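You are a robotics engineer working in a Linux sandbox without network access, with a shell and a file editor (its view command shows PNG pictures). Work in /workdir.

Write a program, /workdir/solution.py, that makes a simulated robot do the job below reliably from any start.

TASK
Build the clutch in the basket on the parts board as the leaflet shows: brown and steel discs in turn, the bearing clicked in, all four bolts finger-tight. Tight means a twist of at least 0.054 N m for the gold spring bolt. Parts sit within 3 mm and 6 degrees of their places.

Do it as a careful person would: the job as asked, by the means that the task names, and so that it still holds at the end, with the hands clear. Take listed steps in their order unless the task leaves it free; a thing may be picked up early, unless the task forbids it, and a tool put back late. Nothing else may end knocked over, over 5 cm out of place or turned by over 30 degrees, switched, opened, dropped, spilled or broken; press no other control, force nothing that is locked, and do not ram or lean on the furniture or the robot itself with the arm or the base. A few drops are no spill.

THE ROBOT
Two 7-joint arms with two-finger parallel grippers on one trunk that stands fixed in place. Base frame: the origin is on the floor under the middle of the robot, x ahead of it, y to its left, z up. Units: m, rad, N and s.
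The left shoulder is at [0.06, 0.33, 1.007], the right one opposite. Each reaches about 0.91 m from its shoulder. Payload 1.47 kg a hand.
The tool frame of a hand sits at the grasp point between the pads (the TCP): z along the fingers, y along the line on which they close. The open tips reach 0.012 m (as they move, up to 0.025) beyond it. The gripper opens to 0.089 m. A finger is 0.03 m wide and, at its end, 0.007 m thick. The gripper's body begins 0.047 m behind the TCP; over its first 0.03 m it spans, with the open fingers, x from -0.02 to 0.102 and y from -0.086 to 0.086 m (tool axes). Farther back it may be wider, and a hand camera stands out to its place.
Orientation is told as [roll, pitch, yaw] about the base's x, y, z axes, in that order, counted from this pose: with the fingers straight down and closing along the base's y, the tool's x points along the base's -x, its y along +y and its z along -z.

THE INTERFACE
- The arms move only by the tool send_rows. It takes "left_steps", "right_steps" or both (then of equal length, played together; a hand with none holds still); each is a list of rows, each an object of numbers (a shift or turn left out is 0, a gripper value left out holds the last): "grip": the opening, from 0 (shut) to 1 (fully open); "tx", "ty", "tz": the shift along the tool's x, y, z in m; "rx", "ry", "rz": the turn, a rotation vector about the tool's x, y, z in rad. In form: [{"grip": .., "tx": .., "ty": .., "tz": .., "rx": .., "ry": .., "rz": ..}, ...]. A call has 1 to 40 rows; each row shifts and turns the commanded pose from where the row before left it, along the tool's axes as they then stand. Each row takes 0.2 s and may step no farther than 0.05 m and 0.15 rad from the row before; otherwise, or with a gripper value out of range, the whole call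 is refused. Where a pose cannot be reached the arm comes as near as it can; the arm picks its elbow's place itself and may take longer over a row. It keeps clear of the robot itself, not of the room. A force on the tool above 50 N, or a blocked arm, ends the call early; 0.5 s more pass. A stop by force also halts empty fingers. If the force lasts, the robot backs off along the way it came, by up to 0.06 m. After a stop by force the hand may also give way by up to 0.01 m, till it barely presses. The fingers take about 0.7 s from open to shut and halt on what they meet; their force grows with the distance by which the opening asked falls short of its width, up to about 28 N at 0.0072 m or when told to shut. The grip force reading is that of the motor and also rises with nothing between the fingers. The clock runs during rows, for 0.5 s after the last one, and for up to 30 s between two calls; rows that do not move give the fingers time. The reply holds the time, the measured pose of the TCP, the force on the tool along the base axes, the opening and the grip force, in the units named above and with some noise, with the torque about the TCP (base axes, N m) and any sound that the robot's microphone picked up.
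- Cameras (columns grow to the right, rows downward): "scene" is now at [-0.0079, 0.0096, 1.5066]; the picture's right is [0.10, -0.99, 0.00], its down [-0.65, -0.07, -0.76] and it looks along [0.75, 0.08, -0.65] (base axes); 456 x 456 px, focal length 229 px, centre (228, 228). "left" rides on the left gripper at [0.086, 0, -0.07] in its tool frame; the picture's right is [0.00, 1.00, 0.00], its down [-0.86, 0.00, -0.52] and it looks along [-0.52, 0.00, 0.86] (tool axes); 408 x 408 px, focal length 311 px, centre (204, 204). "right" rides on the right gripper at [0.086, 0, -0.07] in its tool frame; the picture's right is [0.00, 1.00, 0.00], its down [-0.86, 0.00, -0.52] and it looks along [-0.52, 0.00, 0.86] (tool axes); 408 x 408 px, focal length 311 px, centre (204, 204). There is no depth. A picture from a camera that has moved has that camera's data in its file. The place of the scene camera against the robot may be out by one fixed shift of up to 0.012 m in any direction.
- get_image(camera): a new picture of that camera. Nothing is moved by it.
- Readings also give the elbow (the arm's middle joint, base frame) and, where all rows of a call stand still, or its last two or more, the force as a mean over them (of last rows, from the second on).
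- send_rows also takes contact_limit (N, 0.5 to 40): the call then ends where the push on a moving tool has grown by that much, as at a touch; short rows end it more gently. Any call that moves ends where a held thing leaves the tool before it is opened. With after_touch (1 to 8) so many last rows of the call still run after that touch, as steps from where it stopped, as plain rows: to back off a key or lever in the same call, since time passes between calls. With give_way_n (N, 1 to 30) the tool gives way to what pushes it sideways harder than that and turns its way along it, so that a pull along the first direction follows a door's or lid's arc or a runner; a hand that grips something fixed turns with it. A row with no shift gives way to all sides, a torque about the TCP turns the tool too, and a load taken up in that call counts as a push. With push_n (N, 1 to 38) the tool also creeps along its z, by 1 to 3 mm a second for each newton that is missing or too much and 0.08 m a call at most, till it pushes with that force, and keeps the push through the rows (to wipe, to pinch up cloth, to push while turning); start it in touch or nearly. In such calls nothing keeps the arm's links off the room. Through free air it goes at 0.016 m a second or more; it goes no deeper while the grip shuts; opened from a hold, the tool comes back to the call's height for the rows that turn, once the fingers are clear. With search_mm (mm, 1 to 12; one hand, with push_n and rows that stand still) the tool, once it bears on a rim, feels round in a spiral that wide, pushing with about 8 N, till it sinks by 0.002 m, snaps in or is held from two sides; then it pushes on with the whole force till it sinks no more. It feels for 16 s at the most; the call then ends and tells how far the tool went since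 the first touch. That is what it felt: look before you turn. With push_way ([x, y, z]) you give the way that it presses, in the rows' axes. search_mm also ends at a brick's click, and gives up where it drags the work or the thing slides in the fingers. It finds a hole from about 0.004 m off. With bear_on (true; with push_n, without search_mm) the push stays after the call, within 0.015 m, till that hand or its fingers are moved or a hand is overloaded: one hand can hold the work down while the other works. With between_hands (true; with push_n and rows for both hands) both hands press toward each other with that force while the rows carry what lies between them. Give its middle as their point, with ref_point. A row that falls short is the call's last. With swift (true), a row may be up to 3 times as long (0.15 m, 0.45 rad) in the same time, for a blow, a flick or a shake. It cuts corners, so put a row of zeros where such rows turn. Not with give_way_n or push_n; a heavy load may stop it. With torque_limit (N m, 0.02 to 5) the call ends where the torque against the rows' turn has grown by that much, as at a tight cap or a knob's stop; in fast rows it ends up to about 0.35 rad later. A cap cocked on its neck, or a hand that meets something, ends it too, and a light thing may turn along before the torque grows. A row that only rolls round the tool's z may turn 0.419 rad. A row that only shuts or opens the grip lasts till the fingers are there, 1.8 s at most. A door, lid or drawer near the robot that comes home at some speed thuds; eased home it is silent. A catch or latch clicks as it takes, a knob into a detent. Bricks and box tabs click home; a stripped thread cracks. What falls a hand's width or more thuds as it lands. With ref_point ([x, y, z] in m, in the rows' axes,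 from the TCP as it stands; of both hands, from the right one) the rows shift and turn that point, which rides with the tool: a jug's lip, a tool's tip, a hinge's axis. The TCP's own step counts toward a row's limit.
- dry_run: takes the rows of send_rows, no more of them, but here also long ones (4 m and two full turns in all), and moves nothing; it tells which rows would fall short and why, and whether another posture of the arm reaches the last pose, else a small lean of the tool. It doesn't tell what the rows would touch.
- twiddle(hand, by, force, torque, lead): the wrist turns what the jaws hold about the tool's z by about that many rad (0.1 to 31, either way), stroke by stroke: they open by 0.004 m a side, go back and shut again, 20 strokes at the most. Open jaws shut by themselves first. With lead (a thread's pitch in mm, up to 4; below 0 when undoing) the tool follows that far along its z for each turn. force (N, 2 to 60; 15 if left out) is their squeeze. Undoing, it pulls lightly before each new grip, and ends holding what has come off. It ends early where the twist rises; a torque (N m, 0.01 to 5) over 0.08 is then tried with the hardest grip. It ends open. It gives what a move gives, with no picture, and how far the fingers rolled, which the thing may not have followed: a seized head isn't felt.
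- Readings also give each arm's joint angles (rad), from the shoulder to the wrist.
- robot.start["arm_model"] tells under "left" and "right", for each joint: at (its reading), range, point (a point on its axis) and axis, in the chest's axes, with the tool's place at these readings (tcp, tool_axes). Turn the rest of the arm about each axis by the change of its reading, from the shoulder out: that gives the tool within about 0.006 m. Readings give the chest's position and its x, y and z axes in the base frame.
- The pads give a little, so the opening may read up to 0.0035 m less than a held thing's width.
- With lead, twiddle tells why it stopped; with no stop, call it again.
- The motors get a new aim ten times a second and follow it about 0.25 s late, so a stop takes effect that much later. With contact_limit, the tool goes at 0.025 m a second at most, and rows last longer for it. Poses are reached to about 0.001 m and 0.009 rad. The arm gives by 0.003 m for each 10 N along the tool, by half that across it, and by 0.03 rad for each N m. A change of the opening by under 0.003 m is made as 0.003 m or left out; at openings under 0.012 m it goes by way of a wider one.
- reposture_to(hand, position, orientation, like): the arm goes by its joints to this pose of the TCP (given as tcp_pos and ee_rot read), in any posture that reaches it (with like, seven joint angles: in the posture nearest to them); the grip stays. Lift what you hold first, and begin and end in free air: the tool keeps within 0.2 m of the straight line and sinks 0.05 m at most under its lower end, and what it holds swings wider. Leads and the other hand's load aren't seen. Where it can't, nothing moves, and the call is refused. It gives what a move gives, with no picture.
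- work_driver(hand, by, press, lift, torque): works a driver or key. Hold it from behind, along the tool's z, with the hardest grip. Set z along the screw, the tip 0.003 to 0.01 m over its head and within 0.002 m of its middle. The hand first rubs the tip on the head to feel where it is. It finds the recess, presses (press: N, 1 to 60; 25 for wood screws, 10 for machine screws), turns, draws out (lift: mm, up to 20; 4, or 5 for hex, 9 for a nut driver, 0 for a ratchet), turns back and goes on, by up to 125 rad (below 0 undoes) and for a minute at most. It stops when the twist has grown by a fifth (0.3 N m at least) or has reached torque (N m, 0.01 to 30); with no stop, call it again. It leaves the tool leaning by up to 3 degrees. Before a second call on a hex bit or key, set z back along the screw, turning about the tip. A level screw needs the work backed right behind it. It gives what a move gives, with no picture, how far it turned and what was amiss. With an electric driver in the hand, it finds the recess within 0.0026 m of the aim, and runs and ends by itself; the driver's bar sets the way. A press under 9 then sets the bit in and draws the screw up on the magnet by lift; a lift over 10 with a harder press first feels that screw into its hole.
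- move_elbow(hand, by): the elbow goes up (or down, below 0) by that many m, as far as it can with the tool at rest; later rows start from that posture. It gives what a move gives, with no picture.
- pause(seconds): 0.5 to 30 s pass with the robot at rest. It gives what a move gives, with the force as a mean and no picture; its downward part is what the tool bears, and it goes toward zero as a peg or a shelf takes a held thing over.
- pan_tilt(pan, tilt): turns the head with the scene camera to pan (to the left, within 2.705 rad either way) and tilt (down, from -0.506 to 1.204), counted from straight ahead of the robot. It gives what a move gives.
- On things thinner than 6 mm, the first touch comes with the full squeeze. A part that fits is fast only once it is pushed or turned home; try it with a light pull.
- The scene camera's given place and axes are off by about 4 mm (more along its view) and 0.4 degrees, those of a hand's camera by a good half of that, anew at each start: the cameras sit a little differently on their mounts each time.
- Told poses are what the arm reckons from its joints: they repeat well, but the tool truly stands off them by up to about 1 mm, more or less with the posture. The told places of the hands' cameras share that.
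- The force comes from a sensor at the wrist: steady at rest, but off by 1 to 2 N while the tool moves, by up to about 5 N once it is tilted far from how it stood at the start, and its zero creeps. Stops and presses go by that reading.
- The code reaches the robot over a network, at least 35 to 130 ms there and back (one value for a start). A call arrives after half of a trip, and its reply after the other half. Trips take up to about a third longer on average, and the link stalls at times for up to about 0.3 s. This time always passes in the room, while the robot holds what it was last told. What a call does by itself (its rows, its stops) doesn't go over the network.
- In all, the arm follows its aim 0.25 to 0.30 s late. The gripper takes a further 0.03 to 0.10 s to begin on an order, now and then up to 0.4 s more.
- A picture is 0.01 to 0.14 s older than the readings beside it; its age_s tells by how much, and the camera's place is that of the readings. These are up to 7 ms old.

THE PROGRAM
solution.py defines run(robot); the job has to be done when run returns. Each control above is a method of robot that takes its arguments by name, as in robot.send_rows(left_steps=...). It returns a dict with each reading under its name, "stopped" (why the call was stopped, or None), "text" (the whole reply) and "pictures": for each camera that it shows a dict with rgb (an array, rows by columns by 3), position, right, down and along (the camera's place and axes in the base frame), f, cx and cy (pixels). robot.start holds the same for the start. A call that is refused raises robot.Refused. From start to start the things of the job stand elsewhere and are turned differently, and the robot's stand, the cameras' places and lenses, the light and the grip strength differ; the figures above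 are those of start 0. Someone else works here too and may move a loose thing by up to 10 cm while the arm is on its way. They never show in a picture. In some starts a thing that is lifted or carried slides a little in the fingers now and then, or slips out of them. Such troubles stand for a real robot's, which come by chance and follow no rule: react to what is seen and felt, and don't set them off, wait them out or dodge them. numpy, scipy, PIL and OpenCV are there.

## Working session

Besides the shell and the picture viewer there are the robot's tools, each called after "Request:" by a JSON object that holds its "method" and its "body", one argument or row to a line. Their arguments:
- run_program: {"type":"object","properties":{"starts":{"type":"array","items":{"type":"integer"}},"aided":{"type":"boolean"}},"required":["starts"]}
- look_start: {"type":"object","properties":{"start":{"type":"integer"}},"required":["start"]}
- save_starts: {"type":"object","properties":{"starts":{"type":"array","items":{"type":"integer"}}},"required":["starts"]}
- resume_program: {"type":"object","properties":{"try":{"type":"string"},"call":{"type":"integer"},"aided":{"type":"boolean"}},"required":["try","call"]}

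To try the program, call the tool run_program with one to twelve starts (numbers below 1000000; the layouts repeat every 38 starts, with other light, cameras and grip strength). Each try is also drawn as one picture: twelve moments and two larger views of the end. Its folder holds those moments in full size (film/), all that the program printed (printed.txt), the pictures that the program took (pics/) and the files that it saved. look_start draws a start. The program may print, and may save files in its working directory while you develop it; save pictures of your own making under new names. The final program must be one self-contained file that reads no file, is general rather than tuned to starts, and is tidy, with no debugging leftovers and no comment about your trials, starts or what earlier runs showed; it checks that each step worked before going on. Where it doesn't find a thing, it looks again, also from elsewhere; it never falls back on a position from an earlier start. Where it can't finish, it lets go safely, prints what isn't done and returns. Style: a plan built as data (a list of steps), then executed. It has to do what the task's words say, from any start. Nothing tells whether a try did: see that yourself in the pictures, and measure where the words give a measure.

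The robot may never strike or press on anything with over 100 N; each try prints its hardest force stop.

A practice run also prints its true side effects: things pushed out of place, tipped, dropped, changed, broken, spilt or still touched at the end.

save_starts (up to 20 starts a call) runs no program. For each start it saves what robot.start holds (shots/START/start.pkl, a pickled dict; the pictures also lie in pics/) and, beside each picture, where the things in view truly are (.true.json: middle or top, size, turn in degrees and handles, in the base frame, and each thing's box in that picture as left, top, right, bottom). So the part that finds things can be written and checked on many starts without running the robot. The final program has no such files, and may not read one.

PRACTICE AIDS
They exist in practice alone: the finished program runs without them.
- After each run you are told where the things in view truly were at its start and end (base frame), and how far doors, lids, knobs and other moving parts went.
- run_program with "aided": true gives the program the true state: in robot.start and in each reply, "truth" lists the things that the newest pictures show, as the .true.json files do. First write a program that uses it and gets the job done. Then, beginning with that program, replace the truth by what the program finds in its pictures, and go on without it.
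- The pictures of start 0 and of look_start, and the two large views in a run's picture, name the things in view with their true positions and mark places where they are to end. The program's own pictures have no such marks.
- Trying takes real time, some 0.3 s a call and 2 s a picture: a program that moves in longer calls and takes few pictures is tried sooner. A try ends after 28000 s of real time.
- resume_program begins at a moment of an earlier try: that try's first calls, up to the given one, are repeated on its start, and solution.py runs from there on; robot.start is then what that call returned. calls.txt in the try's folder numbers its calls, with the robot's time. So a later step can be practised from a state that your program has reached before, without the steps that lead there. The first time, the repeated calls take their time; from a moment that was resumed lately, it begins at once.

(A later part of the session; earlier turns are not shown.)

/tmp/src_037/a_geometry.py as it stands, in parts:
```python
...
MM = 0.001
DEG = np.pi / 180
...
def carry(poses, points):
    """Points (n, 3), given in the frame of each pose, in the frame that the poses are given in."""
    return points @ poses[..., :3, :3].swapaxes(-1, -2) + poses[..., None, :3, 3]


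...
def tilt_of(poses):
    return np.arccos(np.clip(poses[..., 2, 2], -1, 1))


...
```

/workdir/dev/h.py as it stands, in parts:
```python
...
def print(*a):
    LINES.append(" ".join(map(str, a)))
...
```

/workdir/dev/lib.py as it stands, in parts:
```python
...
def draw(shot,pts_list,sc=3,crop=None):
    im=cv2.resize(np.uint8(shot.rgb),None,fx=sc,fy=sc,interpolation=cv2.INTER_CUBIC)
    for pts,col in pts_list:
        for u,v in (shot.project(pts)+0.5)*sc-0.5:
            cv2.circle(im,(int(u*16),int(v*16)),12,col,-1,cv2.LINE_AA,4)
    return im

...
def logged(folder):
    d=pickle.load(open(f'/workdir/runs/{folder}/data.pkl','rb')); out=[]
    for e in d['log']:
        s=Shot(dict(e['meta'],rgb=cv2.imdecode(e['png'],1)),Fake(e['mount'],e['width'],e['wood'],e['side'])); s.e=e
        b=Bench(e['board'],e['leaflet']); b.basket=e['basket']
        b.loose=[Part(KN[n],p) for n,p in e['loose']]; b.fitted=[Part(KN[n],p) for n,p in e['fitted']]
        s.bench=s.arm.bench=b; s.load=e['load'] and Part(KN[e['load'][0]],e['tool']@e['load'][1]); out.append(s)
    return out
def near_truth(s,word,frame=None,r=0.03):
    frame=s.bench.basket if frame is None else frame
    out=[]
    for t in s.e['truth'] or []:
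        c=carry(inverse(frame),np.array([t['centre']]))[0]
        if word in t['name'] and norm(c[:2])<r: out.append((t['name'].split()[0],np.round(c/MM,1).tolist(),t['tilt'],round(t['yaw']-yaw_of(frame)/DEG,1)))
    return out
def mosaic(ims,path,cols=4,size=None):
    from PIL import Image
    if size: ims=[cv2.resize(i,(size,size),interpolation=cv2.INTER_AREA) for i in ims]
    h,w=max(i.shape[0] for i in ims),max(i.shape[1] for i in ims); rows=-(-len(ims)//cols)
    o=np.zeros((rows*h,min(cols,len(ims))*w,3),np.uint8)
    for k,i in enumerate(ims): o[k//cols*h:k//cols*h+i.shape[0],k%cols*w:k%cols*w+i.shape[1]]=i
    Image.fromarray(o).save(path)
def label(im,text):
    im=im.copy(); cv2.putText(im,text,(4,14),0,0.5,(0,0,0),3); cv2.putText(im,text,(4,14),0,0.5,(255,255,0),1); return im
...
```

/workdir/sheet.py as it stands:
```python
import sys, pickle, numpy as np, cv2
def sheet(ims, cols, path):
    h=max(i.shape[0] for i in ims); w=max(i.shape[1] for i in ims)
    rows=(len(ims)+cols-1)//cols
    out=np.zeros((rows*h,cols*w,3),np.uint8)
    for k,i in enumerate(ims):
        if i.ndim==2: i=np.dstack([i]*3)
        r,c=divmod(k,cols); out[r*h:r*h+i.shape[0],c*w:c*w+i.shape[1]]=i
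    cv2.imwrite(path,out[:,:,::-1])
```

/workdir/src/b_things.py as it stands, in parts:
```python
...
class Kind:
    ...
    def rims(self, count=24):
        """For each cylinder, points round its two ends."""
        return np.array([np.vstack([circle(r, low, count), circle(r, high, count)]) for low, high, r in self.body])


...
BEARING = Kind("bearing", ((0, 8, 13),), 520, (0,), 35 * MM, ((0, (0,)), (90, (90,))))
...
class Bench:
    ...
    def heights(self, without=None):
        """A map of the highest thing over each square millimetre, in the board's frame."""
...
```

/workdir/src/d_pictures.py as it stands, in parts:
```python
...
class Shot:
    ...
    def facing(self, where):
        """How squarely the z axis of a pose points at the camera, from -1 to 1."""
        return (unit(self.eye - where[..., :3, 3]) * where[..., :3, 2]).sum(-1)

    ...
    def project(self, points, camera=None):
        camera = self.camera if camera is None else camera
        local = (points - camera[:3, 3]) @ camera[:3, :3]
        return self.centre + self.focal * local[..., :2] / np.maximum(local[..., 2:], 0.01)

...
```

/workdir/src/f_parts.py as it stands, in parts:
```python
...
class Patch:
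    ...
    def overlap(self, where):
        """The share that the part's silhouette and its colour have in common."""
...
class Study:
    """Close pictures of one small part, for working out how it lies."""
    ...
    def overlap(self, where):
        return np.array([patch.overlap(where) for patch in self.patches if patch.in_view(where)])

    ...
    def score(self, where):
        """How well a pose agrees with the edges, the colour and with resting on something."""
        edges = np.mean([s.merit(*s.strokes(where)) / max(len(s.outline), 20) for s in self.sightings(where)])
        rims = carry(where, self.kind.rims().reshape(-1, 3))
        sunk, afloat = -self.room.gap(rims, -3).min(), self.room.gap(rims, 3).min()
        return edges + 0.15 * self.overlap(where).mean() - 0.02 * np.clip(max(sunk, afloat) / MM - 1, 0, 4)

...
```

View /workdir/v/q1.png

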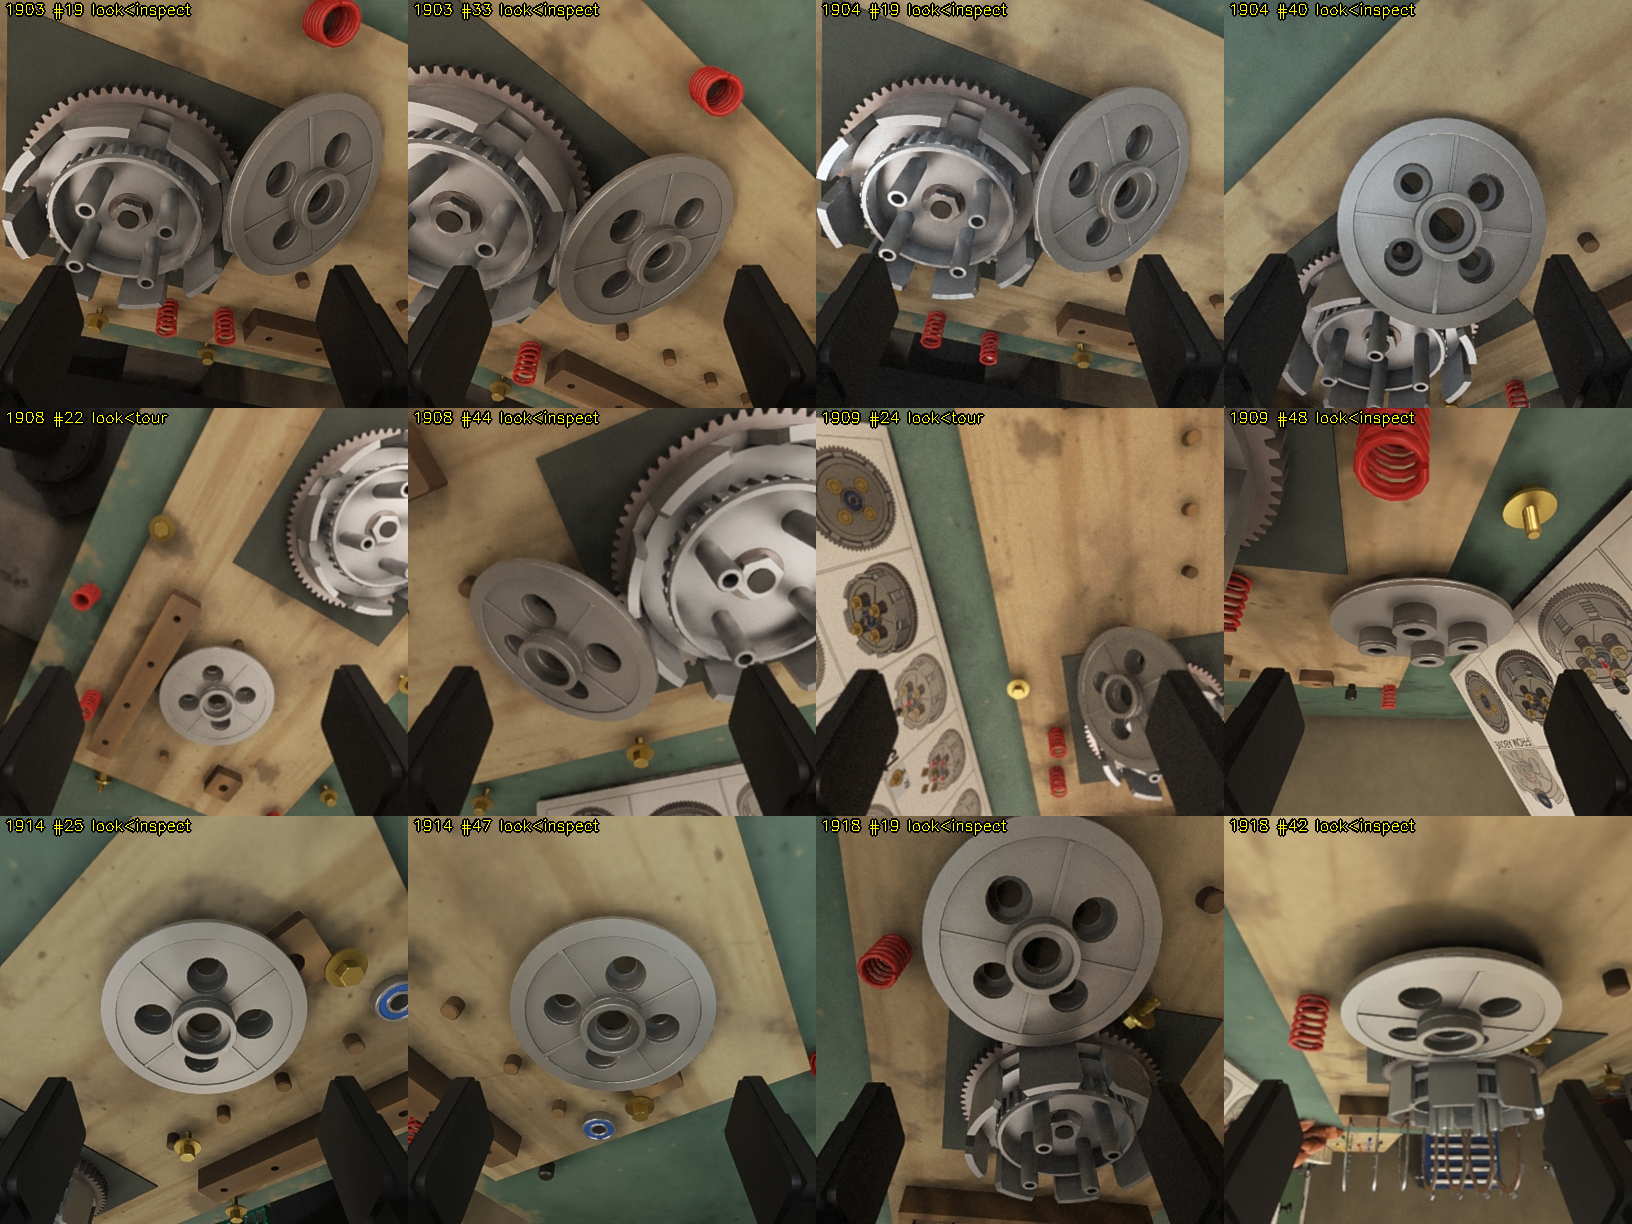

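```bash
cd /workdir && for s in 1901 1905 1915 1919 1920 1921; do echo "=== $s"; cat runs/039_start$s/log.txt | cut -c1-120 | grep -v "^   !" | grep -v "^   found" | awk '{k=$0; gsub(/[0-9]+/,"",k); if(k==p){c++} else {if(c)print "      (+" c " alike)"; c=0; print}; p=k}' | head -60; done
```

```text
=== 1901
0 finding the parts  c72 t126  | 
pressure plate: forced drop at [39, -146, 99] t3
8 pressure plate  c142 t227  -19.0 g32.5 -17.6 g32.5 T37.3 g0.0 T50.0 | [ 1.  -1.  -0.1] t0 y0
bearing: forced drop at [-61, -374, 46] t1
9 bearing  c214 t365  T-13.4 g25.5 T-13.6 g25.5 -46.0 g0.0 T53.1 | [0.7 0.1 0.1] t0 y-146
10 clicking the bearing in  c226 t381  g0.0 T53.1 | [ 0.7 -0.9  0.3] t0 y-146
11 spring 1  c276 t451  -16.0 g17.8 T54.0 T53.1 -26.7 g0.0 T55.4 | [ 0.5  0.4 -0.2] t0 y83
12 spring 2  c320 t513  T14.2 g17.8 T24.5 g0.0 T55.8 | [ 0.4 -0.6  0.3] t0 y-117
13 spring 3  c371 t588  -1.7 g17.8 T54.2 T54.7 T24.9 g0.0 T55.6 | [1.3 0.4 0.1] t0 y-32
   move spring tilt 90: right lean 60 w17 tools 30/60 -> 0
spring 4: forced drop at [-182, 60, 45] t30
   move spring tilt 90: right lean -30 w17 tools 60/30 -> seat
14 spring 4  c467 t773  --10.1 g17.8 --13.8 g17.8 T53.4 T54.2 T52.8 T53.2 T54.3 T54.1 T54.0 T31.3 g0.0 T55.7 | [-0.1 -0.
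15 bolt 1  c516 t847  -14.0 g11.5 T55.6 T55.0 T49.7 g0.0 T71.6 | [-0.7  0.1  0.2] t0 y-105
bolt 2: forced drop at [128, -256, 168] t15
17 bolt 2  c616 t1030  -5.5 g10.1 -14.1 g10.5 T49.5 g0.0 T71.3 | [-0.7 -0.8  0.1] t0 y-73
   move bolt tilt 57: right lean 0 w22 tools 36/36 -> ROUGH
   move bolt tilt 54: left lean -15 w10 tools 39/15 -> seat
19 bolt 3  c740 t1255  --10.1 g17.5 -0.2 -8.2 g10.1 T50.8 g0.0 T71.1 | [-0.7 -0.1  0.1] t0 y-14
   move bolt tilt 180: left lean 165 w6 tools 15/43 -> 122
   move bolt tilt 123: right lean 105 w20 tools 23/45 -> 60
bolt 4: forced drop at [-170, -54, 49] t11
bolt 4: no bolt is to be seen
      (+2 alike)
  GAVE UP bolt 4
21 bolt 4  c1047 t1742  -0.5 g5.3 T13.6 T-3.6 g19.6 | 
   move lifter pin tilt 0: left lean 30 w14 tools 30/30 -> seat
lifter pin: forced drop at [57, -168, 83] t14
   move lifter pin tilt 90: left lean -45 w14 tools 45/45 -> 0
   move lifter pin tilt 0: left lean 30 w14 tools 30/30 -> seat
23 lifter pin  c1213 t2054  -0.9 g14.0 T1.5 g14.0 T-2.8 -12.9 g14.0 T50.5 -45.7 g0.0 T63.0 | [ 0.8 -0.  -0.1] t0 y-166
=== 1905
0 finding the parts  c75 t123  | 
pressure plate: forced drop at [47, -167, 71] t1
8 pressure plate  c140 t216  -18.0 g32.3 -17.5 g32.3 T37.4 g0.0 T49.3 | [ 1.3 -0.1 -0.6] t0 y0
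   move bearing tilt 87: right lean -90 w26 tools 3/0 -> 90
bearing: forced drop at [-128, 60, 63] t0
   move bearing tilt 92: left lean -90 w26 tools 15/0 -> 90
   move bearing tilt 88: right lean 60 w26 tools 28/60 -> 0
9 bearing  c291 t496  --5.0 g25.9 -2.6 g25.3 T10.6 T-3.5 g25.9 T-1.3 T-2.6 g25.6 T47.7 g0.0 T52.8 | [ 1.1 -0.6  0.1] t0 
10 clicking the bearing in  c303 t514  g0.0 T52.8 | [ 1.1 -0.7  0.5] t0 y133
11 spring 1  c355 t600  -14.6 g17.6 T24.1 g0.0 T55.1 | [ 1.7  0.3 -0.4] t0 y75
   move spring tilt 90: right lean -60 w17 tools 30/47 -> 15
spring 2: forced drop at [45, -8, 103] t27
   move spring tilt 90: right lean -90 w17 tools 15/0 -> 90
   move spring tilt 90: left lean -30 w17 tools 61/30 -> seat
12 spring 2  c494 t875  --10.0 g17.9 T3.6 g17.6 T9.4 T-6.6 g17.6 T38.7 T38.7 T38.7 T38.8 T54.1 T48.3 T55.2 T39.0 T53.9 T
13 spring 3  c537 t937  -10.2 g17.9 -24.6 g0.0 T55.3 | [ 0.7 -1.   0.1] t0 y-178
spring 4: forced drop at [66, -136, 94] t9
14 spring 4  c609 t1050  -4.2 g17.9 -14.6 g17.6 -24.6 g0.0 T55.3 | [ 0.1  0.6 -0.2] t0 y-109
15 bolt 1  c655 t1114  -0.7 g11.2 T49.1 g0.0 T70.8 | [-0.3  0.5 -0.3] t0 y-148
17 bolt 2  c697 t1174  -1.9 g11.5 T50.0 g0.0 T71.4 | [0.2 0.9 0. ] t0 y66
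19 bolt 3  c741 t1234  -2.6 g11.5 T56.3 T50.5 g0.0 T71.0 | [-0.1 -0.2 -0.2] t0 y-86
bolt 4: forced drop at [-14, -130, 118] t0
21 bolt 4  c810 t1325  -13.9 g11.5 -13.5 g10.2 T49.5 g0.0 T70.9 | [ 0.1  1.1 -0.3] t0 y-89
   move lifter pin tilt 0: right lean 0 w14 tools 18/18 -> ROUGH
lifter pin: forced drop at [-144, 6, 45] t17
   move lifter pin tilt 0: right lean 0 w14 tools 0/0 -> ROUGH
      (+7 alike)
lifter pin: the lifter pin can't be turned the right way up
   move lifter pin tilt 0: right lean 0 w14 tools 0/0 -> ROUGH
      (+7 alike)
lifter pin: the lifter pin can't be turned the right way up
   move lifter pin tilt 0: right lean 0 w14 tools 0/0 -> ROUGH
      (+7 alike)
lifter pin: the lifter pin can't be turned the right way up
  GAVE UP lifter pin
23 lifter pin  c1485 t2444  -8.9 g14.1 -9.8 g13.4 T-2.6 -10.0 g13.4 T-2.5 -11.2 g13.4 T-1.2 -10.5 g13.4 T-2.0 -10.7 g13.
=== 1915
0 finding the parts  c70 t112  | 
pressure plate: forced drop at [82, -191, 71] t0
8 pressure plate  c135 t197  -17.2 g33.2 -17.4 g33.2 T37.9 g0.0 T50.2 | [-0.2  0.3  0.3] t0 y-90
bearing: forced drop at [94, -293, 58] t0
9 bearing  c206 t294  T-1.3 g26.0 T-1.5 g26.0 T46.4 g0.0 T53.6 | 
10 clicking the bearing in  c219 t312  g0.0 T53.6 | 
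11 spring 1  c265 t374  -14.9 g17.0 T37.6 -24.8 g0.0 T56.1 | [0.4 0.7 0.6] t0 y-25
   move spring tilt 90: right lean 60 w17 tools 30/60 -> 0
spring 2: forced drop at [12, -44, 119] t30
   move spring tilt 90: left lean 60 w17 tools 30/60 -> 0
12 spring 2  c394 t605  T-8.9 g18.0 T-9.3 g18.0 T-0.5 -14.8 g17.7 -24.9 g0.0 T56.3 | [0.6 0.2 0.9] t0 y-108
13 spring 3  c436 t664  -19.1 g17.7 T26.6 g0.0 T56.2 | [-0.5  0.   0.9] t0 y103
   move spring tilt 90: right lean 60 w17 tools 30/60 -> 0
spring 4: forced drop at [-38, 2, 113] t8
   move spring tilt 90: right lean 0 w29 tools 18/18 -> ROUGH
   move spring tilt 90: left lean 60 w17 tools 30/60 -> 0
14 spring 4  c590 t925  T4.9 g18.0 T54.4 g28.5 T7.3 T3.1 g18.0 T-0.5 -14.6 g17.0 -24.3 g0.0 T55.7 | [2.  1.5 0.5] t0 y26
15 bolt 1  c642 t998  -13.9 g11.5 T55.5 T50.1 g0.0 T72.0 | [ 0.3 -0.6  0.8] t0 y-4
bolt 2: forced drop at [-24, -261, 79] t1
17 bolt 2  c711 t1090  -1.3 g11.2 -13.7 g11.2 T49.2 g0.0 T71.7 | [-0.5 -0.1  0.7] t0 y-87
19 bolt 3  c754 t1144  -13.1 g11.5 T49.2 g0.0 T71.8 | [ 0.2 -1.3  0.8] t0 y-63
      (+1 alike)
   move lifter pin tilt 0: right lean 0 w14 tools 0/0 -> ROUGH
      (+2 alike)
lifter pin: forced drop at [-126, -43, 56] t0
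   move lifter pin tilt 0: right lean 0 w14 tools 0/0 -> ROUGH
      (+7 alike)
lifter pin: the lifter pin can't be turned the right way up
   move lifter pin tilt 0: right lean 0 w14 tools 0/0 -> ROUGH
      (+7 alike)
lifter pin: the lifter pin can't be turned the right way up
   move lifter pin tilt 0: right lean 0 w14 tools 0/0 -> ROUGH
      (+7 alike)
lifter pin: the lifter pin can't be turned the right way up
  GAVE UP lifter pin
23 lifter pin  c1513 t2350  -10.0 g13.6 T-2.5 -10.8 g13.9 T-1.6 -11.1 g13.9 -10.8 g13.9 T-1.6 -10.5 g13.9 T-2.3 -10.3 g1
=== 1919
0 finding the parts  c71 t111  | 
pressure plate: the pressure plate is no longer where it was
pressure plate: forced drop at [36, -141, 96] t1
8 pressure plate  c201 t321  -18.1 g33.3 -17.7 g33.3 T37.5 g0.0 T50.0 | [-0.2  0.1  0.1] t0 y-90
bearing: forced drop at [0, 2, 84] t0
   move bearing tilt 0: left lean 15 w26 tools 15/15 -> 0
bearing: the fingers missed the bearing
9 bearing  c281 t474  T-12.1 g25.9 T52.6 g0.0 | [-0.6  1.3 -0.2] t0 y-82
10 clicking the bearing in  c292 t492  g0.0 T53.3 | [ 0.6 -0.4  0.6] t0 y-82
   move spring tilt 90: left lean -60 w17 tools 30/47 -> 15
11 spring 1  c375 t664  --9.4 g17.8 T-0.1 -14.9 g17.5 T25.4 g0.0 T55.7 | [0.2 0.6 0.5] t180 y-174
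spring 2: forced drop at [11, -289, 78] t0
12 spring 2  c451 t773  -4.7 g17.1 -15.9 g17.5 T52.5 T52.6 -26.8 g0.0 T56.6 | [-1.1  1.   0.2] t0 y180
13 spring 3  c496 t838  -14.8 g17.5 T25.6 g0.0 T56.6 | [-0.2  1.1 -0. ] t0 y23
spring 4: forced drop at [-58, -65, 101] t15
14 spring 4  c576 t953  -15.1 g17.5 -7.1 g17.1 -24.0 g0.0 T55.7 | [ 0.6 -0.   0.7] t0 y98
15 bolt 1  c618 t1012  -14.3 g11.2 T50.2 g0.0 T71.6 | [-0.5 -0.3  0.6] t0 y33
bolt 2: forced drop at [33, -64, 115] t14
   move bolt tilt 180: right lean 165 w6 tools 15/43 -> 122
      (+1 alike)
   move bolt tilt 64: right lean -15 w10 tools 49/15 -> seat
17 bolt 2  c749 t1253  -17.7 g11.2 -12.9 g4.9 T14.2 T1.3 g19.9 T-0.2 -6.3 g10.5 T49.4 g0.0 T72.1 | [-0.6  0.8  0.2] t0 y
19 bolt 3  c796 t1331  -1.8 g11.2 T50.5 g0.0 T71.4 | [-0.2 -0.5  0.7] t0 y107
bolt 4: forced drop at [-15, 24, 132] t0
   move bolt tilt 120: right lean 120 w20 tools 2/52 -> 68
   move bolt tilt 57: right lean 0 w10 tools 57/0 -> seat
21 bolt 4  c934 t1562  -13.1 g11.5 T2.7 g19.9 T3.1 -3.3 g11.5 T49.3 g0.0 T72.3 | [-0.4  0.4 -0. ] t0 y-112
   move lifter pin tilt 90: right lean 0 w14 tools 0/0 -> ROUGH
lifter pin: forced drop at [9, -216, 73] t0
   move lifter pin tilt 90: right lean 0 w14 tools 0/0 -> ROUGH
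      (+7 alike)
lifter pin: the lifter pin can't be turned the right way up
   move lifter pin tilt 90: right lean 0 w21 tools 0/0 -> ROUGH
      (+7 alike)
lifter pin: the lifter pin can't be turned the right way up
   move lifter pin tilt 90: right lean 0 w21 tools 0/0 -> ROUGH
      (+7 alike)
lifter pin: the lifter pin can't be turned the right way up
  GAVE UP lifter pin
23 lifter pin  c1629 t2726  T-12.5 g14.0 T-0.5 g14.0 T6.7 T-1.2 g20.6 T5.9 T-1.1 g19.2 T6.2 T-1.0 g13.6 T6.6 T-1.2 g18.9
=== 1920
0 finding the parts  c76 t116  | 
pressure plate: forced drop at [54, -112, 96] t1
8 pressure plate  c182 t284  -17.3 g33.2 -17.3 g33.2 T37.8 g0.0 T49.9 | [ 0.1 -0.4  0.1] t0 y-91
   move bearing tilt 0: right lean 15 w26 tools 15/15 -> 0
   move bearing tilt 0: right lean -45 w26 tools 45/47 -> 90
  flip failed the bearing is no longer where it was
9 bearing  c290 t475  T-10.5 g25.9 T-0.2 T-1.9 g25.9 T47.2 g0.0 T53.0 | [0.1 0.8 0.3] t0 y170
10 clicking the bearing in  c302 t492  g0.0 T53.0 | [1.2 0.9 0.5] t0 y170
11 spring 1  c347 t560  -15.1 g18.1 T24.6 g0.0 T55.3 | [0.7 1.1 0. ] t0 y-81
spring 2: forced drop at [-18, -21, 104] t15
12 spring 2  c389 t615  -14.5 g18.1 | [-0.6  1.   0.2] t0 y57
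13 spring 3  c466 t738  -14.6 g17.5 T52.9 T48.1 T49.7 T54.3 T37.5 T37.5 T54.2 T37.4 -24.7 g0.0 T55.1 | [ 0.2 -0.  -0. ] 
spring 4: forced drop at [-27, -178, 112] t2
   move spring tilt 90: left lean 60 w17 tools 30/60 -> 0
14 spring 4  c571 t917  -3.1 g18.1 T2.1 g18.1 T-0.5 -13.8 g18.1 -24.7 g0.0 T55.4 | [0.5 1.  0. ] t180 y13
15 bolt 1  c625 t1012  -16.8 g10.0 T55.8 T56.0 T49.9 g0.0 T71.0 | [0.8 0.6 0.2] t0 y90
bolt 2: forced drop at [-18, -20, 111] t0
   move bolt tilt 44: right lean 0 w10 tools 44/0 -> seat
bolt 2: the fingers missed the bolt
   move bolt tilt 107: right lean -60 w20 tools 49/0 -> 60
   move bolt tilt 121: right lean 105 w20 tools 17/45 -> 60
   move bolt tilt 61: right lean 0 w10 tools 61/0 -> seat
17 bolt 2  c790 t1285  -1.5 g10.0 -59.2 g5.1 -59.9 g20.0 T1.0 T0.4 g20.0 T0.6 -1.7 g10.0 T50.0 g0.0 T71.4 | [ 0.4 -0.7  
19 bolt 3  c843 t1363  -6.0 g11.6 T50.4 g0.0 T70.7 | [ 0.3  0.4 -0.1] t0 y65
bolt 4: forced drop at [-19, 18, 101] t0
   move bolt tilt 161: right lean 120 w20 tools 49/52 -> 68
bolt 4: the bolt is no longer where it was
   move bolt tilt 61: left lean -30 w10 tools 31/30 -> seat
21 bolt 4  c947 t1554  -13.9 g11.6 -57.4 g10.5 T50.3 g0.0 T70.9 | [0.6 1.5 0.9] t58 y-128
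   move lifter pin tilt 0: left lean 0 w14 tools 36/36 -> ROUGH
lifter pin: forced drop at [1, -303, 68] t36
   move lifter pin tilt 90: left lean 0 w21 tools 36/36 -> ROUGH
      (+7 alike)
lifter pin: the lifter pin can't be turned the right way up
   move lifter pin tilt 90: left lean 0 w21 tools 0/0 -> ROUGH
      (+7 alike)
lifter pin: the lifter pin can't be turned the right way up
   move lifter pin tilt 90: left lean 0 w21 tools 0/0 -> ROUGH
      (+7 alike)
lifter pin: the lifter pin can't be turned the right way up
  GAVE UP lifter pin
23 lifter pin  c1635 t2715  -12.5 g14.0 -1.2 g20.5 T4.8 T-2.1 g21.3 T5.4 T1.4 g20.8 T5.5 T-2.3 g20.8 T5.7 T-2.2 g20.8 T5
=== 1921
0 finding the parts  c73 t108  | 
8 pressure plate  c116 t171  -17.4 g32.4 -36.9 g0.0 T49.5 | [ 0.8  1.1 -0.3] t0 y-89
   move bearing tilt 0: right lean 60 w26 tools 60/30 -> 90
   move bearing tilt 88: left lean -90 w26 tools 2/0 -> 90
   move bearing tilt 88: right lean -90 w26 tools 2/0 -> 90
   move bearing tilt 93: right lean -120 w26 tools 27/60 -> seat
  flip failed the bearing is no longer where it was
   move bearing tilt 88: right lean 60 w26 tools 28/60 -> 0
bearing: the bearing is no longer where it was
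   move bearing tilt 88: right lean 60 w26 tools 28/60 -> 0
bearing: the bearing is no longer where it was
   move bearing tilt 92: left lean 90 w26 tools 2/0 -> 90
   move bearing tilt 126: right lean 120 w26 tools 12/30 -> 90
bearing: the bearing is no longer where it was
  GAVE UP bearing
9 bearing  c514 t934  T-1.1 g25.3 T12.4 -7.0 g26.0 T11.6 -7.8 g26.0 T12.0 -5.6 g26.0 T10.8 | 
clicking the bearing in: the bearing didn't click
      (+2 alike)
  GAVE UP clicking the bearing in
10 clicking the bearing in  c565 t1009  g0.0 T49.4 g0.0 T49.3 g0.0 -49.2 | 
11 spring 1  c607 t1071  -15.0 g17.3 -25.2 g0.0 T54.7 | [ 0.6  0.3 -0.2] t0 y155
spring 2: forced drop at [39, -36, 125] t7
   move spring tilt 90: right lean 60 w17 tools 30/60 -> 0
12 spring 2  c736 t1301  -14.8 g17.9 T3.8 g17.9 T-1.5 -14.7 g17.9 T24.3 g0.0 T55.3 | [-0.2  0.  -0.2] t0 y140
spring 3: the spring isn't in its seat
13 spring 3  c840 t1454  -14.7 g17.9 T34.4 g0.0 T63.3 -51.6 g17.7 -24.6 g0.0 T55.4 | [-0.4 -1.1 -0.2] t0 y59
spring 4: forced drop at [45, -42, 108] t10
14 spring 4  c910 t1560  -1.7 g17.7 -17.1 g17.9 -25.4 g0.0 T55.1 | [ 0.8 -0.7  0. ] t0 y146
   move bolt tilt 58: right lean -15 w10 tools 43/15 -> seat
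bolt 1: the right arm was stopped: the held thing left the tool
15 bolt 1  c1001 t1720  -7.2 g10.3 -14.6 g10.3 T50.3 g0.0 T71.4 | [ 0.1 -0.1 -0.1] t0 y32
bolt 2: forced drop at [-15, -17, 131] t0
17 bolt 2  c1081 t1845  -1.9 g9.9 -13.8 g10.3 T49.6 g0.0 T71.3 | [-0.5  0.1 -0.2] t0 y-88
   move bolt tilt 115: right lean 105 w20 tools 10/47 -> 60
   move bolt tilt 58: right lean -15 w10 tools 43/15 -> seat
19 bolt 3  c1188 t2024  T1.4 g19.6 T1.2 -2.7 g11.3 T53.8 T49.1 g0.0 T70.8 | [1.2 0.1 0.1] t0 y-106
   move bolt tilt 120: right lean 120 w20 tools 1/54 -> 68
bolt 4: forced drop at [-28, 27, 153] t44
   move bolt tilt 123: right lean 0 w20 tools 0/0 -> ROUGH
   move bolt tilt 123: right lean 120 w20 tools 5/54 -> 68
   move bolt tilt 53: right lean 0 w10 tools 53/0 -> seat
21 bolt 4  c1320 t2262  T0.2 g20.0 -44.8 g16.3 T14.2 T-0.2 g20.0 T2.2 -3.5 g9.9 T51.5 g0.0 T70.5 | [ 1.1  0.9 -0. ] t0 y
   move lifter pin tilt 90: right lean 0 w14 tools 0/0 -> ROUGH
      (+2 alike)
lifter pin: forced drop at [61, -151, 57] t0
   move lifter pin tilt 90: right lean 0 w19 tools 0/0 -> ROUGH
      (+7 alike)
lifter pin: the lifter pin can't be turned the right way up
   move lifter pin tilt 90: right lean 0 w19 tools 0/0 -> ROUGH
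      (+7 alike)
lifter pin: the lifter pin can't be turned the right way up
   move lifter pin tilt 90: right lean 0 w21 tools 0/0 -> ROUGH
      (+7 alike)
lifter pin: the lifter pin can't be turned the right way up
  GAVE UP lifter pin
23 lifter pin  c2073 t3553  --14.2 g14.0 T5.1 --2.2 g19.1 T5.8 T-1.9 g19.1 T-2.0 g19.1 T4.1 --2.2 g18.9 T4.0 T-2.0 g19.1
```

```bash
cd /workdir && cat src/f_rings.py
```

```text
# --------------------------------------------------------------------------- finding a disc that has gone astray

RING_OUTLINE = np.vstack([arc(radius, 0, 0, spacing=2.5 * MM) for radius in (DISC_OUTSIDE, DISC_INSIDE + 0.5 * MM)])


class EdgeWays:
    """The edges in a picture's layers, sorted by the direction in which they run, without those of known rings."""

    COUNT = 12

    def __init__(self, shot, layers, rings):
        self.shot, free = shot, shot.free.copy()
        cv2.polylines(free, [np.int32(np.round(shot.project(ring))) for ring in rings], True, 0, 3)
        slopes = [np.atleast_3d(cv2.Sobel(layers, -1, *axis)) for axis in ((1, 0), (0, 1))]
        edges = free * (cv2.Canny(*[np.int16(500 * slope) for slope in slopes], 60, 100, L2gradient=True) > 0)
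        across = np.angle(((slopes[0] + 1j * slopes[1]) ** 2).sum(-1)) / 2
        ways = [np.float32(edges * ramp(np.abs(wrapped(across - k * np.pi / self.COUNT, np.pi)), 26 * DEG, 12 * DEG))
                for k in range(self.COUNT)]
        self.fine, self.coarse = (np.array([self.above_clutter(cv2.dilate(way, np.ones((size, size)))) for way in ways]) for size in (3, 5))

    @staticmethod
    def above_clutter(way):
        return way - cv2.GaussianBlur(way, None, 9)

    def way_of(self, normals):
        return np.round(np.arctan2(normals[..., 1], normals[..., 0]) / np.pi * self.COUNT).astype(int) % self.COUNT

    def support(self, poses, ways):
        """For each pose of a ring, the share of its outline that lies on edges, and how open it looks."""
        pixels, ahead = (self.shot.project(carry(poses, RING_OUTLINE[:, :3] + by * RING_OUTLINE[:, 3:6])) for by in (0, MM))
        columns, rows = np.moveaxis(np.round(pixels).astype(int).clip(0, ways.shape[1] - 1), -1, 0)
        found = ways[self.way_of((ahead - pixels)[..., ::-1] * (-1, 1)), rows, columns]
        return found.mean(1), np.abs(self.shot.facing(poses))

    def guesses(self, nearest, farthest, count=6):
        """Poses of a disc's middle plane that would make it show as one of the picture's ellipses."""
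        shot, size = self.shot, len(self.coarse[0]) // 2
        halves = [np.pad(np.int16(100 * way[::2, ::2]), 50) for way in self.coarse]
        shapes, scores, choices = [], np.zeros((size, size), np.int16), np.zeros((size, size), int)
        for distance, squash in itertools.product(np.geomspace(nearest, farthest, 12), np.linspace(1, 0.4, 11)):
            for turn in np.linspace(0, np.pi, round(1 + 45 * (1 - squash)), endpoint=False):
                outline = placed(RING_OUTLINE[::3], spin(Z, turn) @ spin(X, np.arccos(squash)))
                cells = np.round(50 + outline[:, :2] * shot.focal / distance / 2).astype(int)
                score = np.zeros_like(scores)
                for way, (column, row) in zip(self.way_of(outline[:, 4:2:-1] * (-1, 1)), cells):
                    score += halves[way][row:row + size, column:column + size]
                choices[score > scores] = len(shapes)
                scores = np.maximum(score, scores)
                shapes.append((distance, np.arccos(squash), turn))
        for _ in range(count):
            row, column = np.unravel_index(scores.argmax(), scores.shape)
            cv2.circle(scores, (int(column), int(row)), 4, 0, -1)
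            (distance, slant, turn), ray = shapes[choices[row, column]], shot.ray((2 * column, 2 * row))
            facing = aligned(shot.eye + ray * distance / (ray @ shot.camera[:3, 2]) ** 2, ray, shot.camera[:3, 1])
            yield from (facing @ spin(Z, turn) @ spin(X, side * slant) for side in (-1, 1))


def are_apart(ring, other):
    return norm((ring - other)[:3, 3]) > 8 * MM or abs(ring[:3, 2] @ other[:3, 2]) < np.cos(7 * DEG)


def brown_layer(shot):
    """The picture's brown, with the gaps between a disc's linings closed."""
    brown = cv2.morphologyEx(np.float32(colour_map(shot, BROWN)), cv2.MORPH_CLOSE, cv2.getStructuringElement(cv2.MORPH_ELLIPSE, (7, 7)))
    return cv2.GaussianBlur(0.2 * cv2.dilate(brown, np.ones((3, 3))), None, 1.5)


def find_rings(shots, kind, near, bench, guesses=()):
    """Poses of the middle planes of what may be a stray disc near a point, the likeliest first."""
    discs = [part.pose for part in bench.assembly() + bench.loose if part.kind.hole and part.known]
    known = [carry(disc, circle(radius, count=48)) for disc in discs for radius in (DISC_INSIDE, DISC_OUTSIDE)]
    known += [carry(bench.basket, circle(radius, top, 48)) for radius, top in
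              ((HUB_INSIDE, HUB_TOP), (HUB_OUTSIDE, HUB_TOP), (WALL_INSIDE, WALL_TOP), (WALL_OUTSIDE, WALL_TOP))]
    views = [EdgeWays(shot, shot.layers * np.float32([1, 1.5, 1.5]), known) for shot in shots]
    views += [EdgeWays(shot, brown_layer(shot), known) for shot in shots if kind is BROWN]
    random = np.random.default_rng(0)

    def likelihood(poses, views, fine=False):
        supports, openness = np.stack([view.support(poses, view.fine if fine else view.coarse) for view in views], 1)
        sunk = carry(poses, RING_OUTLINE[:, :3])[..., 2].min(1) < bench.board[2, 3] + TABLE_TOP - 12 * MM
        return (supports * openness).sum(0) / np.maximum(openness.sum(0), 0.3 * len(views)) - 0.2 * sunk

    def climb(where, views, spreads):
        for spread in spreads:
            changes = random.normal(size=(150, 2, 3)) * spread * np.arange(150)[:, None, None] ** 0.5 / 10
            turns = np.tile(np.eye(4), (150, 1, 1))
            turns[:, :3, :3] = Rotation.from_rotvec(changes[:, 1] * DEG).as_matrix()
            poses = moved(where @ turns, changes[:, 0] * MM)
            where = poses[likelihood(poses, views, spread < 1.5).argmax()]
        return where

    starts = list(guesses)
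    for view in views:
        distance = norm(near - view.shot.eye)
        for where in view.guesses(max(distance - 0.09, 0.19), distance + 0.08):
            where = climb(where, [view], (5, 3))
            slid = np.array([moved(where, unit(where[:3, 3] - view.shot.eye) * by) for by in ticks(20 * MM, 2 * MM)])
            starts.append(slid[likelihood(slid, views).argmax()])
    poses = np.array([climb(where, views, (4, 4, 3, 2, 1, 1)) for where in starts])
    rings, plates = [], [part.middle for part in bench.loose if part.kind is PLATE][:1]
    for where, rating in sorted(zip(poses, likelihood(poses, views, True)), key=lambda ring: -ring[1]):
        if (rating > 0.13 and all(are_apart(where, other) for other in rings + discs)
                and all(norm(where[:3, 3] - plate) > 20 * MM for plate in plates)):
            rings.append(where)
    return rings


def fit_disc_edges(shots, disc, room, play, reaches=(4, 3, 2, 1.5)):
    """A disc's pose, from near the one that it has, and the share of its edges that the pictures show there."""
    faces = [disc.kind.length * (shot.facing(disc.pose) > 0) for shot in shots]
    sightings = [Sighting(shot, disc_outline(disc.kind, face), disc.pose, room, shot.layers) for shot, face in zip(shots, faces)]
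    return fit_edges(sightings, disc.pose, play, reaches)[:2]


def disc_on_ring(shots, kind, ring, room):
    """The pose of a disc whose middle plane is about ring; None if close pictures don't show one there."""
    upward = ring[:3, 2] * np.copysign(1, ring[2, 2])
    where = along_axis(ring[:3, 3], upward, kind) @ spin(Z, 22.5 * DEG)
    for reaches in (8, 6, 4), (4, 3, 2):
        where, _ = fit_disc_edges(shots, Part(STEEL, where), room, (5, 5, 5, 5, 5, 0), reaches)
    turns = ticks(21 * DEG * (kind is BROWN), 3 * DEG)
    where, share = max((fit_disc_edges(shots, Part(kind, where @ spin(Z, turn)), room, (2, 2, 2, 2, 2, 2 * (kind is BROWN)), (2, 1.5))
                        for turn in turns), key=lambda fit: fit[1])
    if tilt_of(where) < 45 * DEG:
        gap = room.gap(carry(where, circle(DISC_OUTSIDE - 2 * MM, count=96))).min()
        where = moved(where, -gap * Z) if abs(gap) < 2.5 * MM else where
    brown = max(brownness(shot, kind, where, room) for shot in shots) > 0.2
    return where if share > 0.4 and brown == (kind is BROWN) else None


def brownness(shot, kind, where, room):
    """How much of a disc's upper face, as far as it would be in view at this pose, looks brown."""
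    face = np.vstack([arc(radius * MM, kind.length, 0) for radius in (48.5, 50, 51.5)])
    pixels, _ = Sighting(shot, face, where, room).strokes(where)
    return shot.sample(colour_map(shot, BROWN), pixels).sum() / (len(pixels) + 1)
```

```bash
cd /workdir && cat > dev/q2.py <<'E'
exec(open('/workdir/dev/lib.py').read())
ims=[]
for n in 1920,1921:
    L=logged(f'039_start{n}')
    for i,s in enumerate(L):
        if s.e['step']=='bearing' and s.e['tag'].startswith('take'):
            p=[p for p in s.bench.loose if p.kind is BEARING][0]
            T=[t for t in s.e['truth'] or [] if 'bearing' in t['name']]
            st=Study(BEARING,[s],s.bench.heights(without=p))
            print(n,i,s.e['side'],'tilt %.0f'%(tilt_of(p.pose)/DEG),[(np.round((np.array(t['centre'])-p.middle)/MM,1).tolist(),t['tilt']) for t in T],'facing %.2f'%s.facing(p.pose),st.overlap(p.pose).round(2),round(st.score(p.pose),2))
            im=draw(s,[(carry(p.pose,BEARING.rims().reshape(-1,3)),(0,255,0))],3); u,v=(s.project(p.middle)*3).astype(int).clip(200,1024)
            ims.append(label(im[v-200:v+200,u-200:u+200],f'{n} #{i}'))
L=logged('039_start1920')
s=[s for s in L if s.e['step']=='bolt 4'][-1]; ims.append(label(np.uint8(s.rgb)[:400,:400],'1920 bolt 4')); print(near_truth(s,'bolt',r=0.06))
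mosaic(ims,'/workdir/v/q2.png',5,320)
E
python3 dev/q2.py
```

```text
1920 35 right tilt 0 [] facing 0.95 [0.89 0.95] 0.65
1920 38 right tilt 0 [] facing 0.35 [0.57 0.25] 0.39
1920 42 left tilt 0 [([0.4, 0.0, 0.3], 0)] facing 0.87 [0.83 0.93] 0.65
1921 23 right tilt 0 [([0.8, -0.1, -0.3], 0)] facing 0.89 [0.87 0.95] 0.68
1921 27 left tilt 88 [([1.1, 0.3, -0.7], 90)] facing -0.49 [0.89] 0.51
1921 40 right tilt 88 [([1.4, 0.2, -0.9], 90)] facing -0.49 [0.58] 0.42
1921 43 right tilt 93 [([1.0, 0.2, -0.8], 90)] facing -0.89 [0.18] 0.41
1921 55 right tilt 88 [([1.2, 0.5, -0.4], 90)] facing 0.90 [0.17 0.  ] 0.19
1921 67 right tilt 88 [([0.7, 0.4, -0.9], 90)] facing 0.90 [0.19 0.  ] 0.21
1921 80 left tilt 92 [([1.1, 0.5, -0.4], 90)] facing 0.52 [0.89 0.87] 0.57
1921 93 right tilt 126 [([4.0, 0.8, 0.2], 90)] facing 0.03 [0.44] 0.28
[('gold', [-18.3, -17.7, 60.1], 0, np.float64(-15.6)), ('gold', [19.7, -18.1, 60.1], 0, np.float64(64.4)), ('gold', [-17.9, 20.3, 61.1], 59, np.float64(-127.6)), ('gold', [20.1, 20.9, 60.1], 0, np.float64(89.4))]
```

View /workdir/v/q2.png

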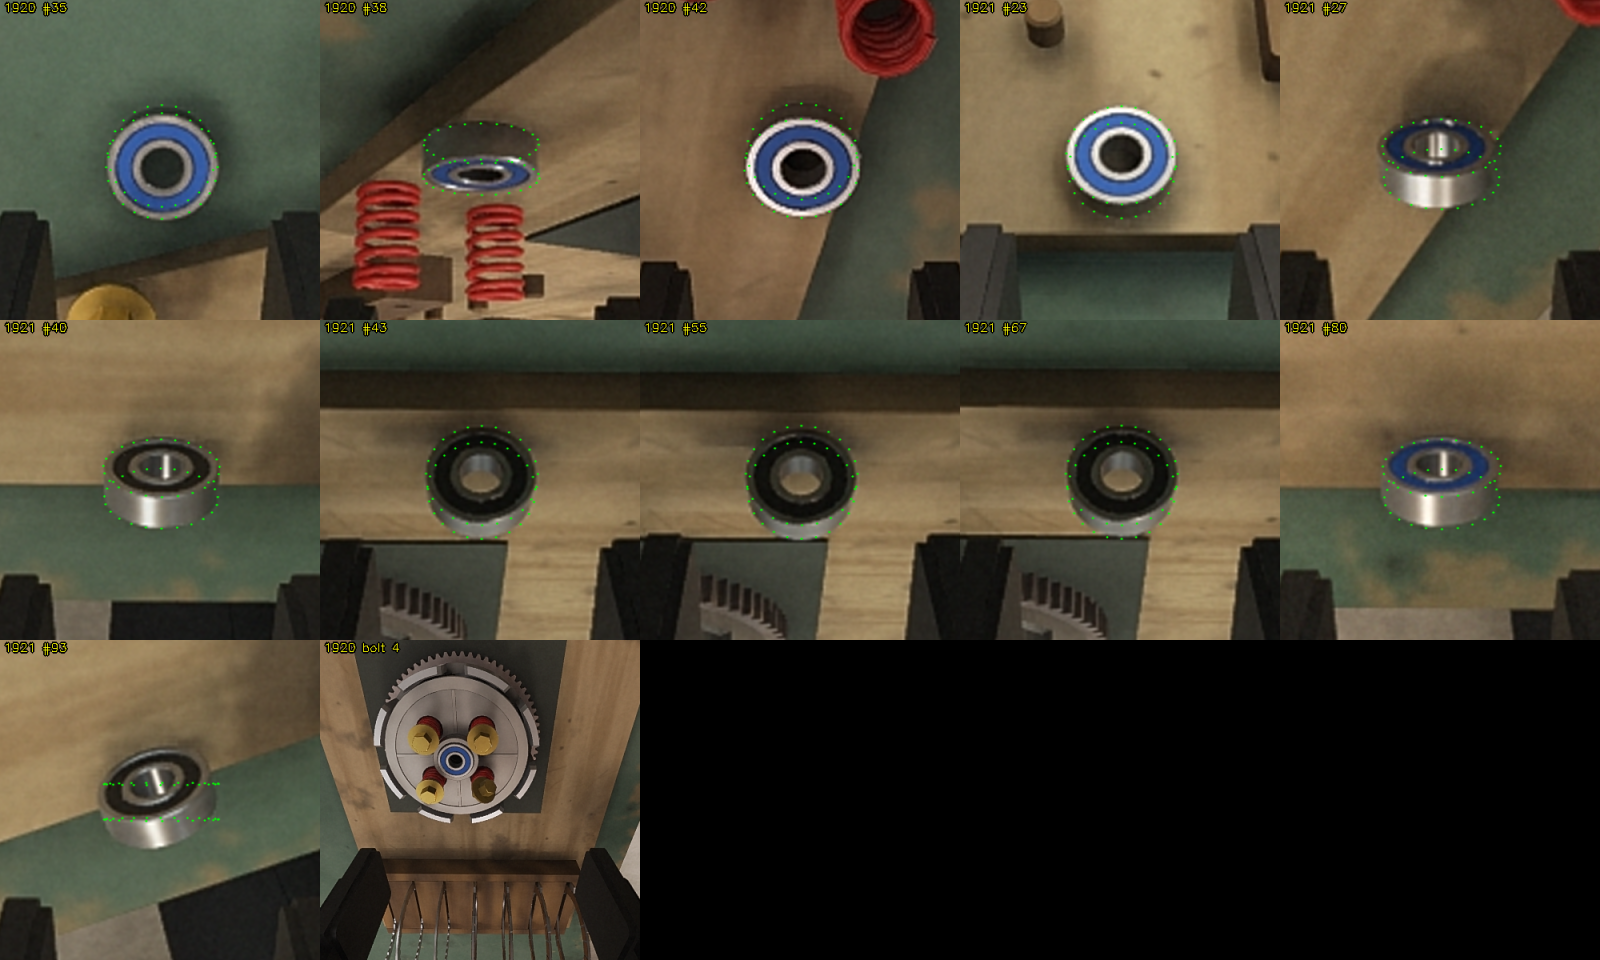

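```bash
cd /workdir && cat dev/b1.py dev/ed.py; ls runs | wc -l; ls runs | cut -c1-3 | uniq -c | tail -16
```

```text
# bearing poses from the logged pairs of close pictures
exec(open('/workdir/dev/lib.py').read())
for f in sorted(glob.glob('/workdir/runs/03[78]_*')):
    S=logged(os.path.basename(f))
    for i,s in enumerate(S[:-1]):
        if s.e['step']=='bearing' and s.e['tag']=='look<inspect' and S[i+1].e['tag']=='look<inspect' and S[i-1].e['tag']!='look<inspect':
            b=s.bench; p=next(p for p in b.loose if p.kind is BEARING); T=[t for t in s.e['truth'] if 'bearing' in t['name']]
            t0=time.time(); st=Study(BEARING,S[i:i+2],b.heights(without=p)); w=st.any_pose(p.middle)
            print(f[-4:],i,'guess %.0f'%(norm(p.middle-T[0]['centre'])/MM) if T else 'NONE','err %.1f tilt %d/%d'%(norm(Part(BEARING,w).middle-T[0]['centre'])/MM,tilt_of(w)/DEG+.5,T[0]['tilt']) if T else '','score %.2f ov %.2f'%(st.score(w),st.overlap(w).min()),'%.0fs'%(time.time()-t0))
def edit(p,pairs):
    p='/workdir/'+p; s=open(p).read()
    for a,b in pairs:
        assert s.count(a)==1,(p,a,s.count(a)); s=s.replace(a,b)
    open(p,'w').write(s)
def swap(p,start,end,new):
    p='/workdir/'+p; s=open(p).read(); a=s.index(start); b=s.index(end,a) if end else len(s)
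    open(p,'w').write(s[:a]+new+s[b:])
116
     10 023
      8 024
      2 026
      4 027
      4 028
      1 029
      1 030
     12 031
      8 032
      2 033
      2 034
      6 035
      6 036
      4 037
     12 038
     12 039
```

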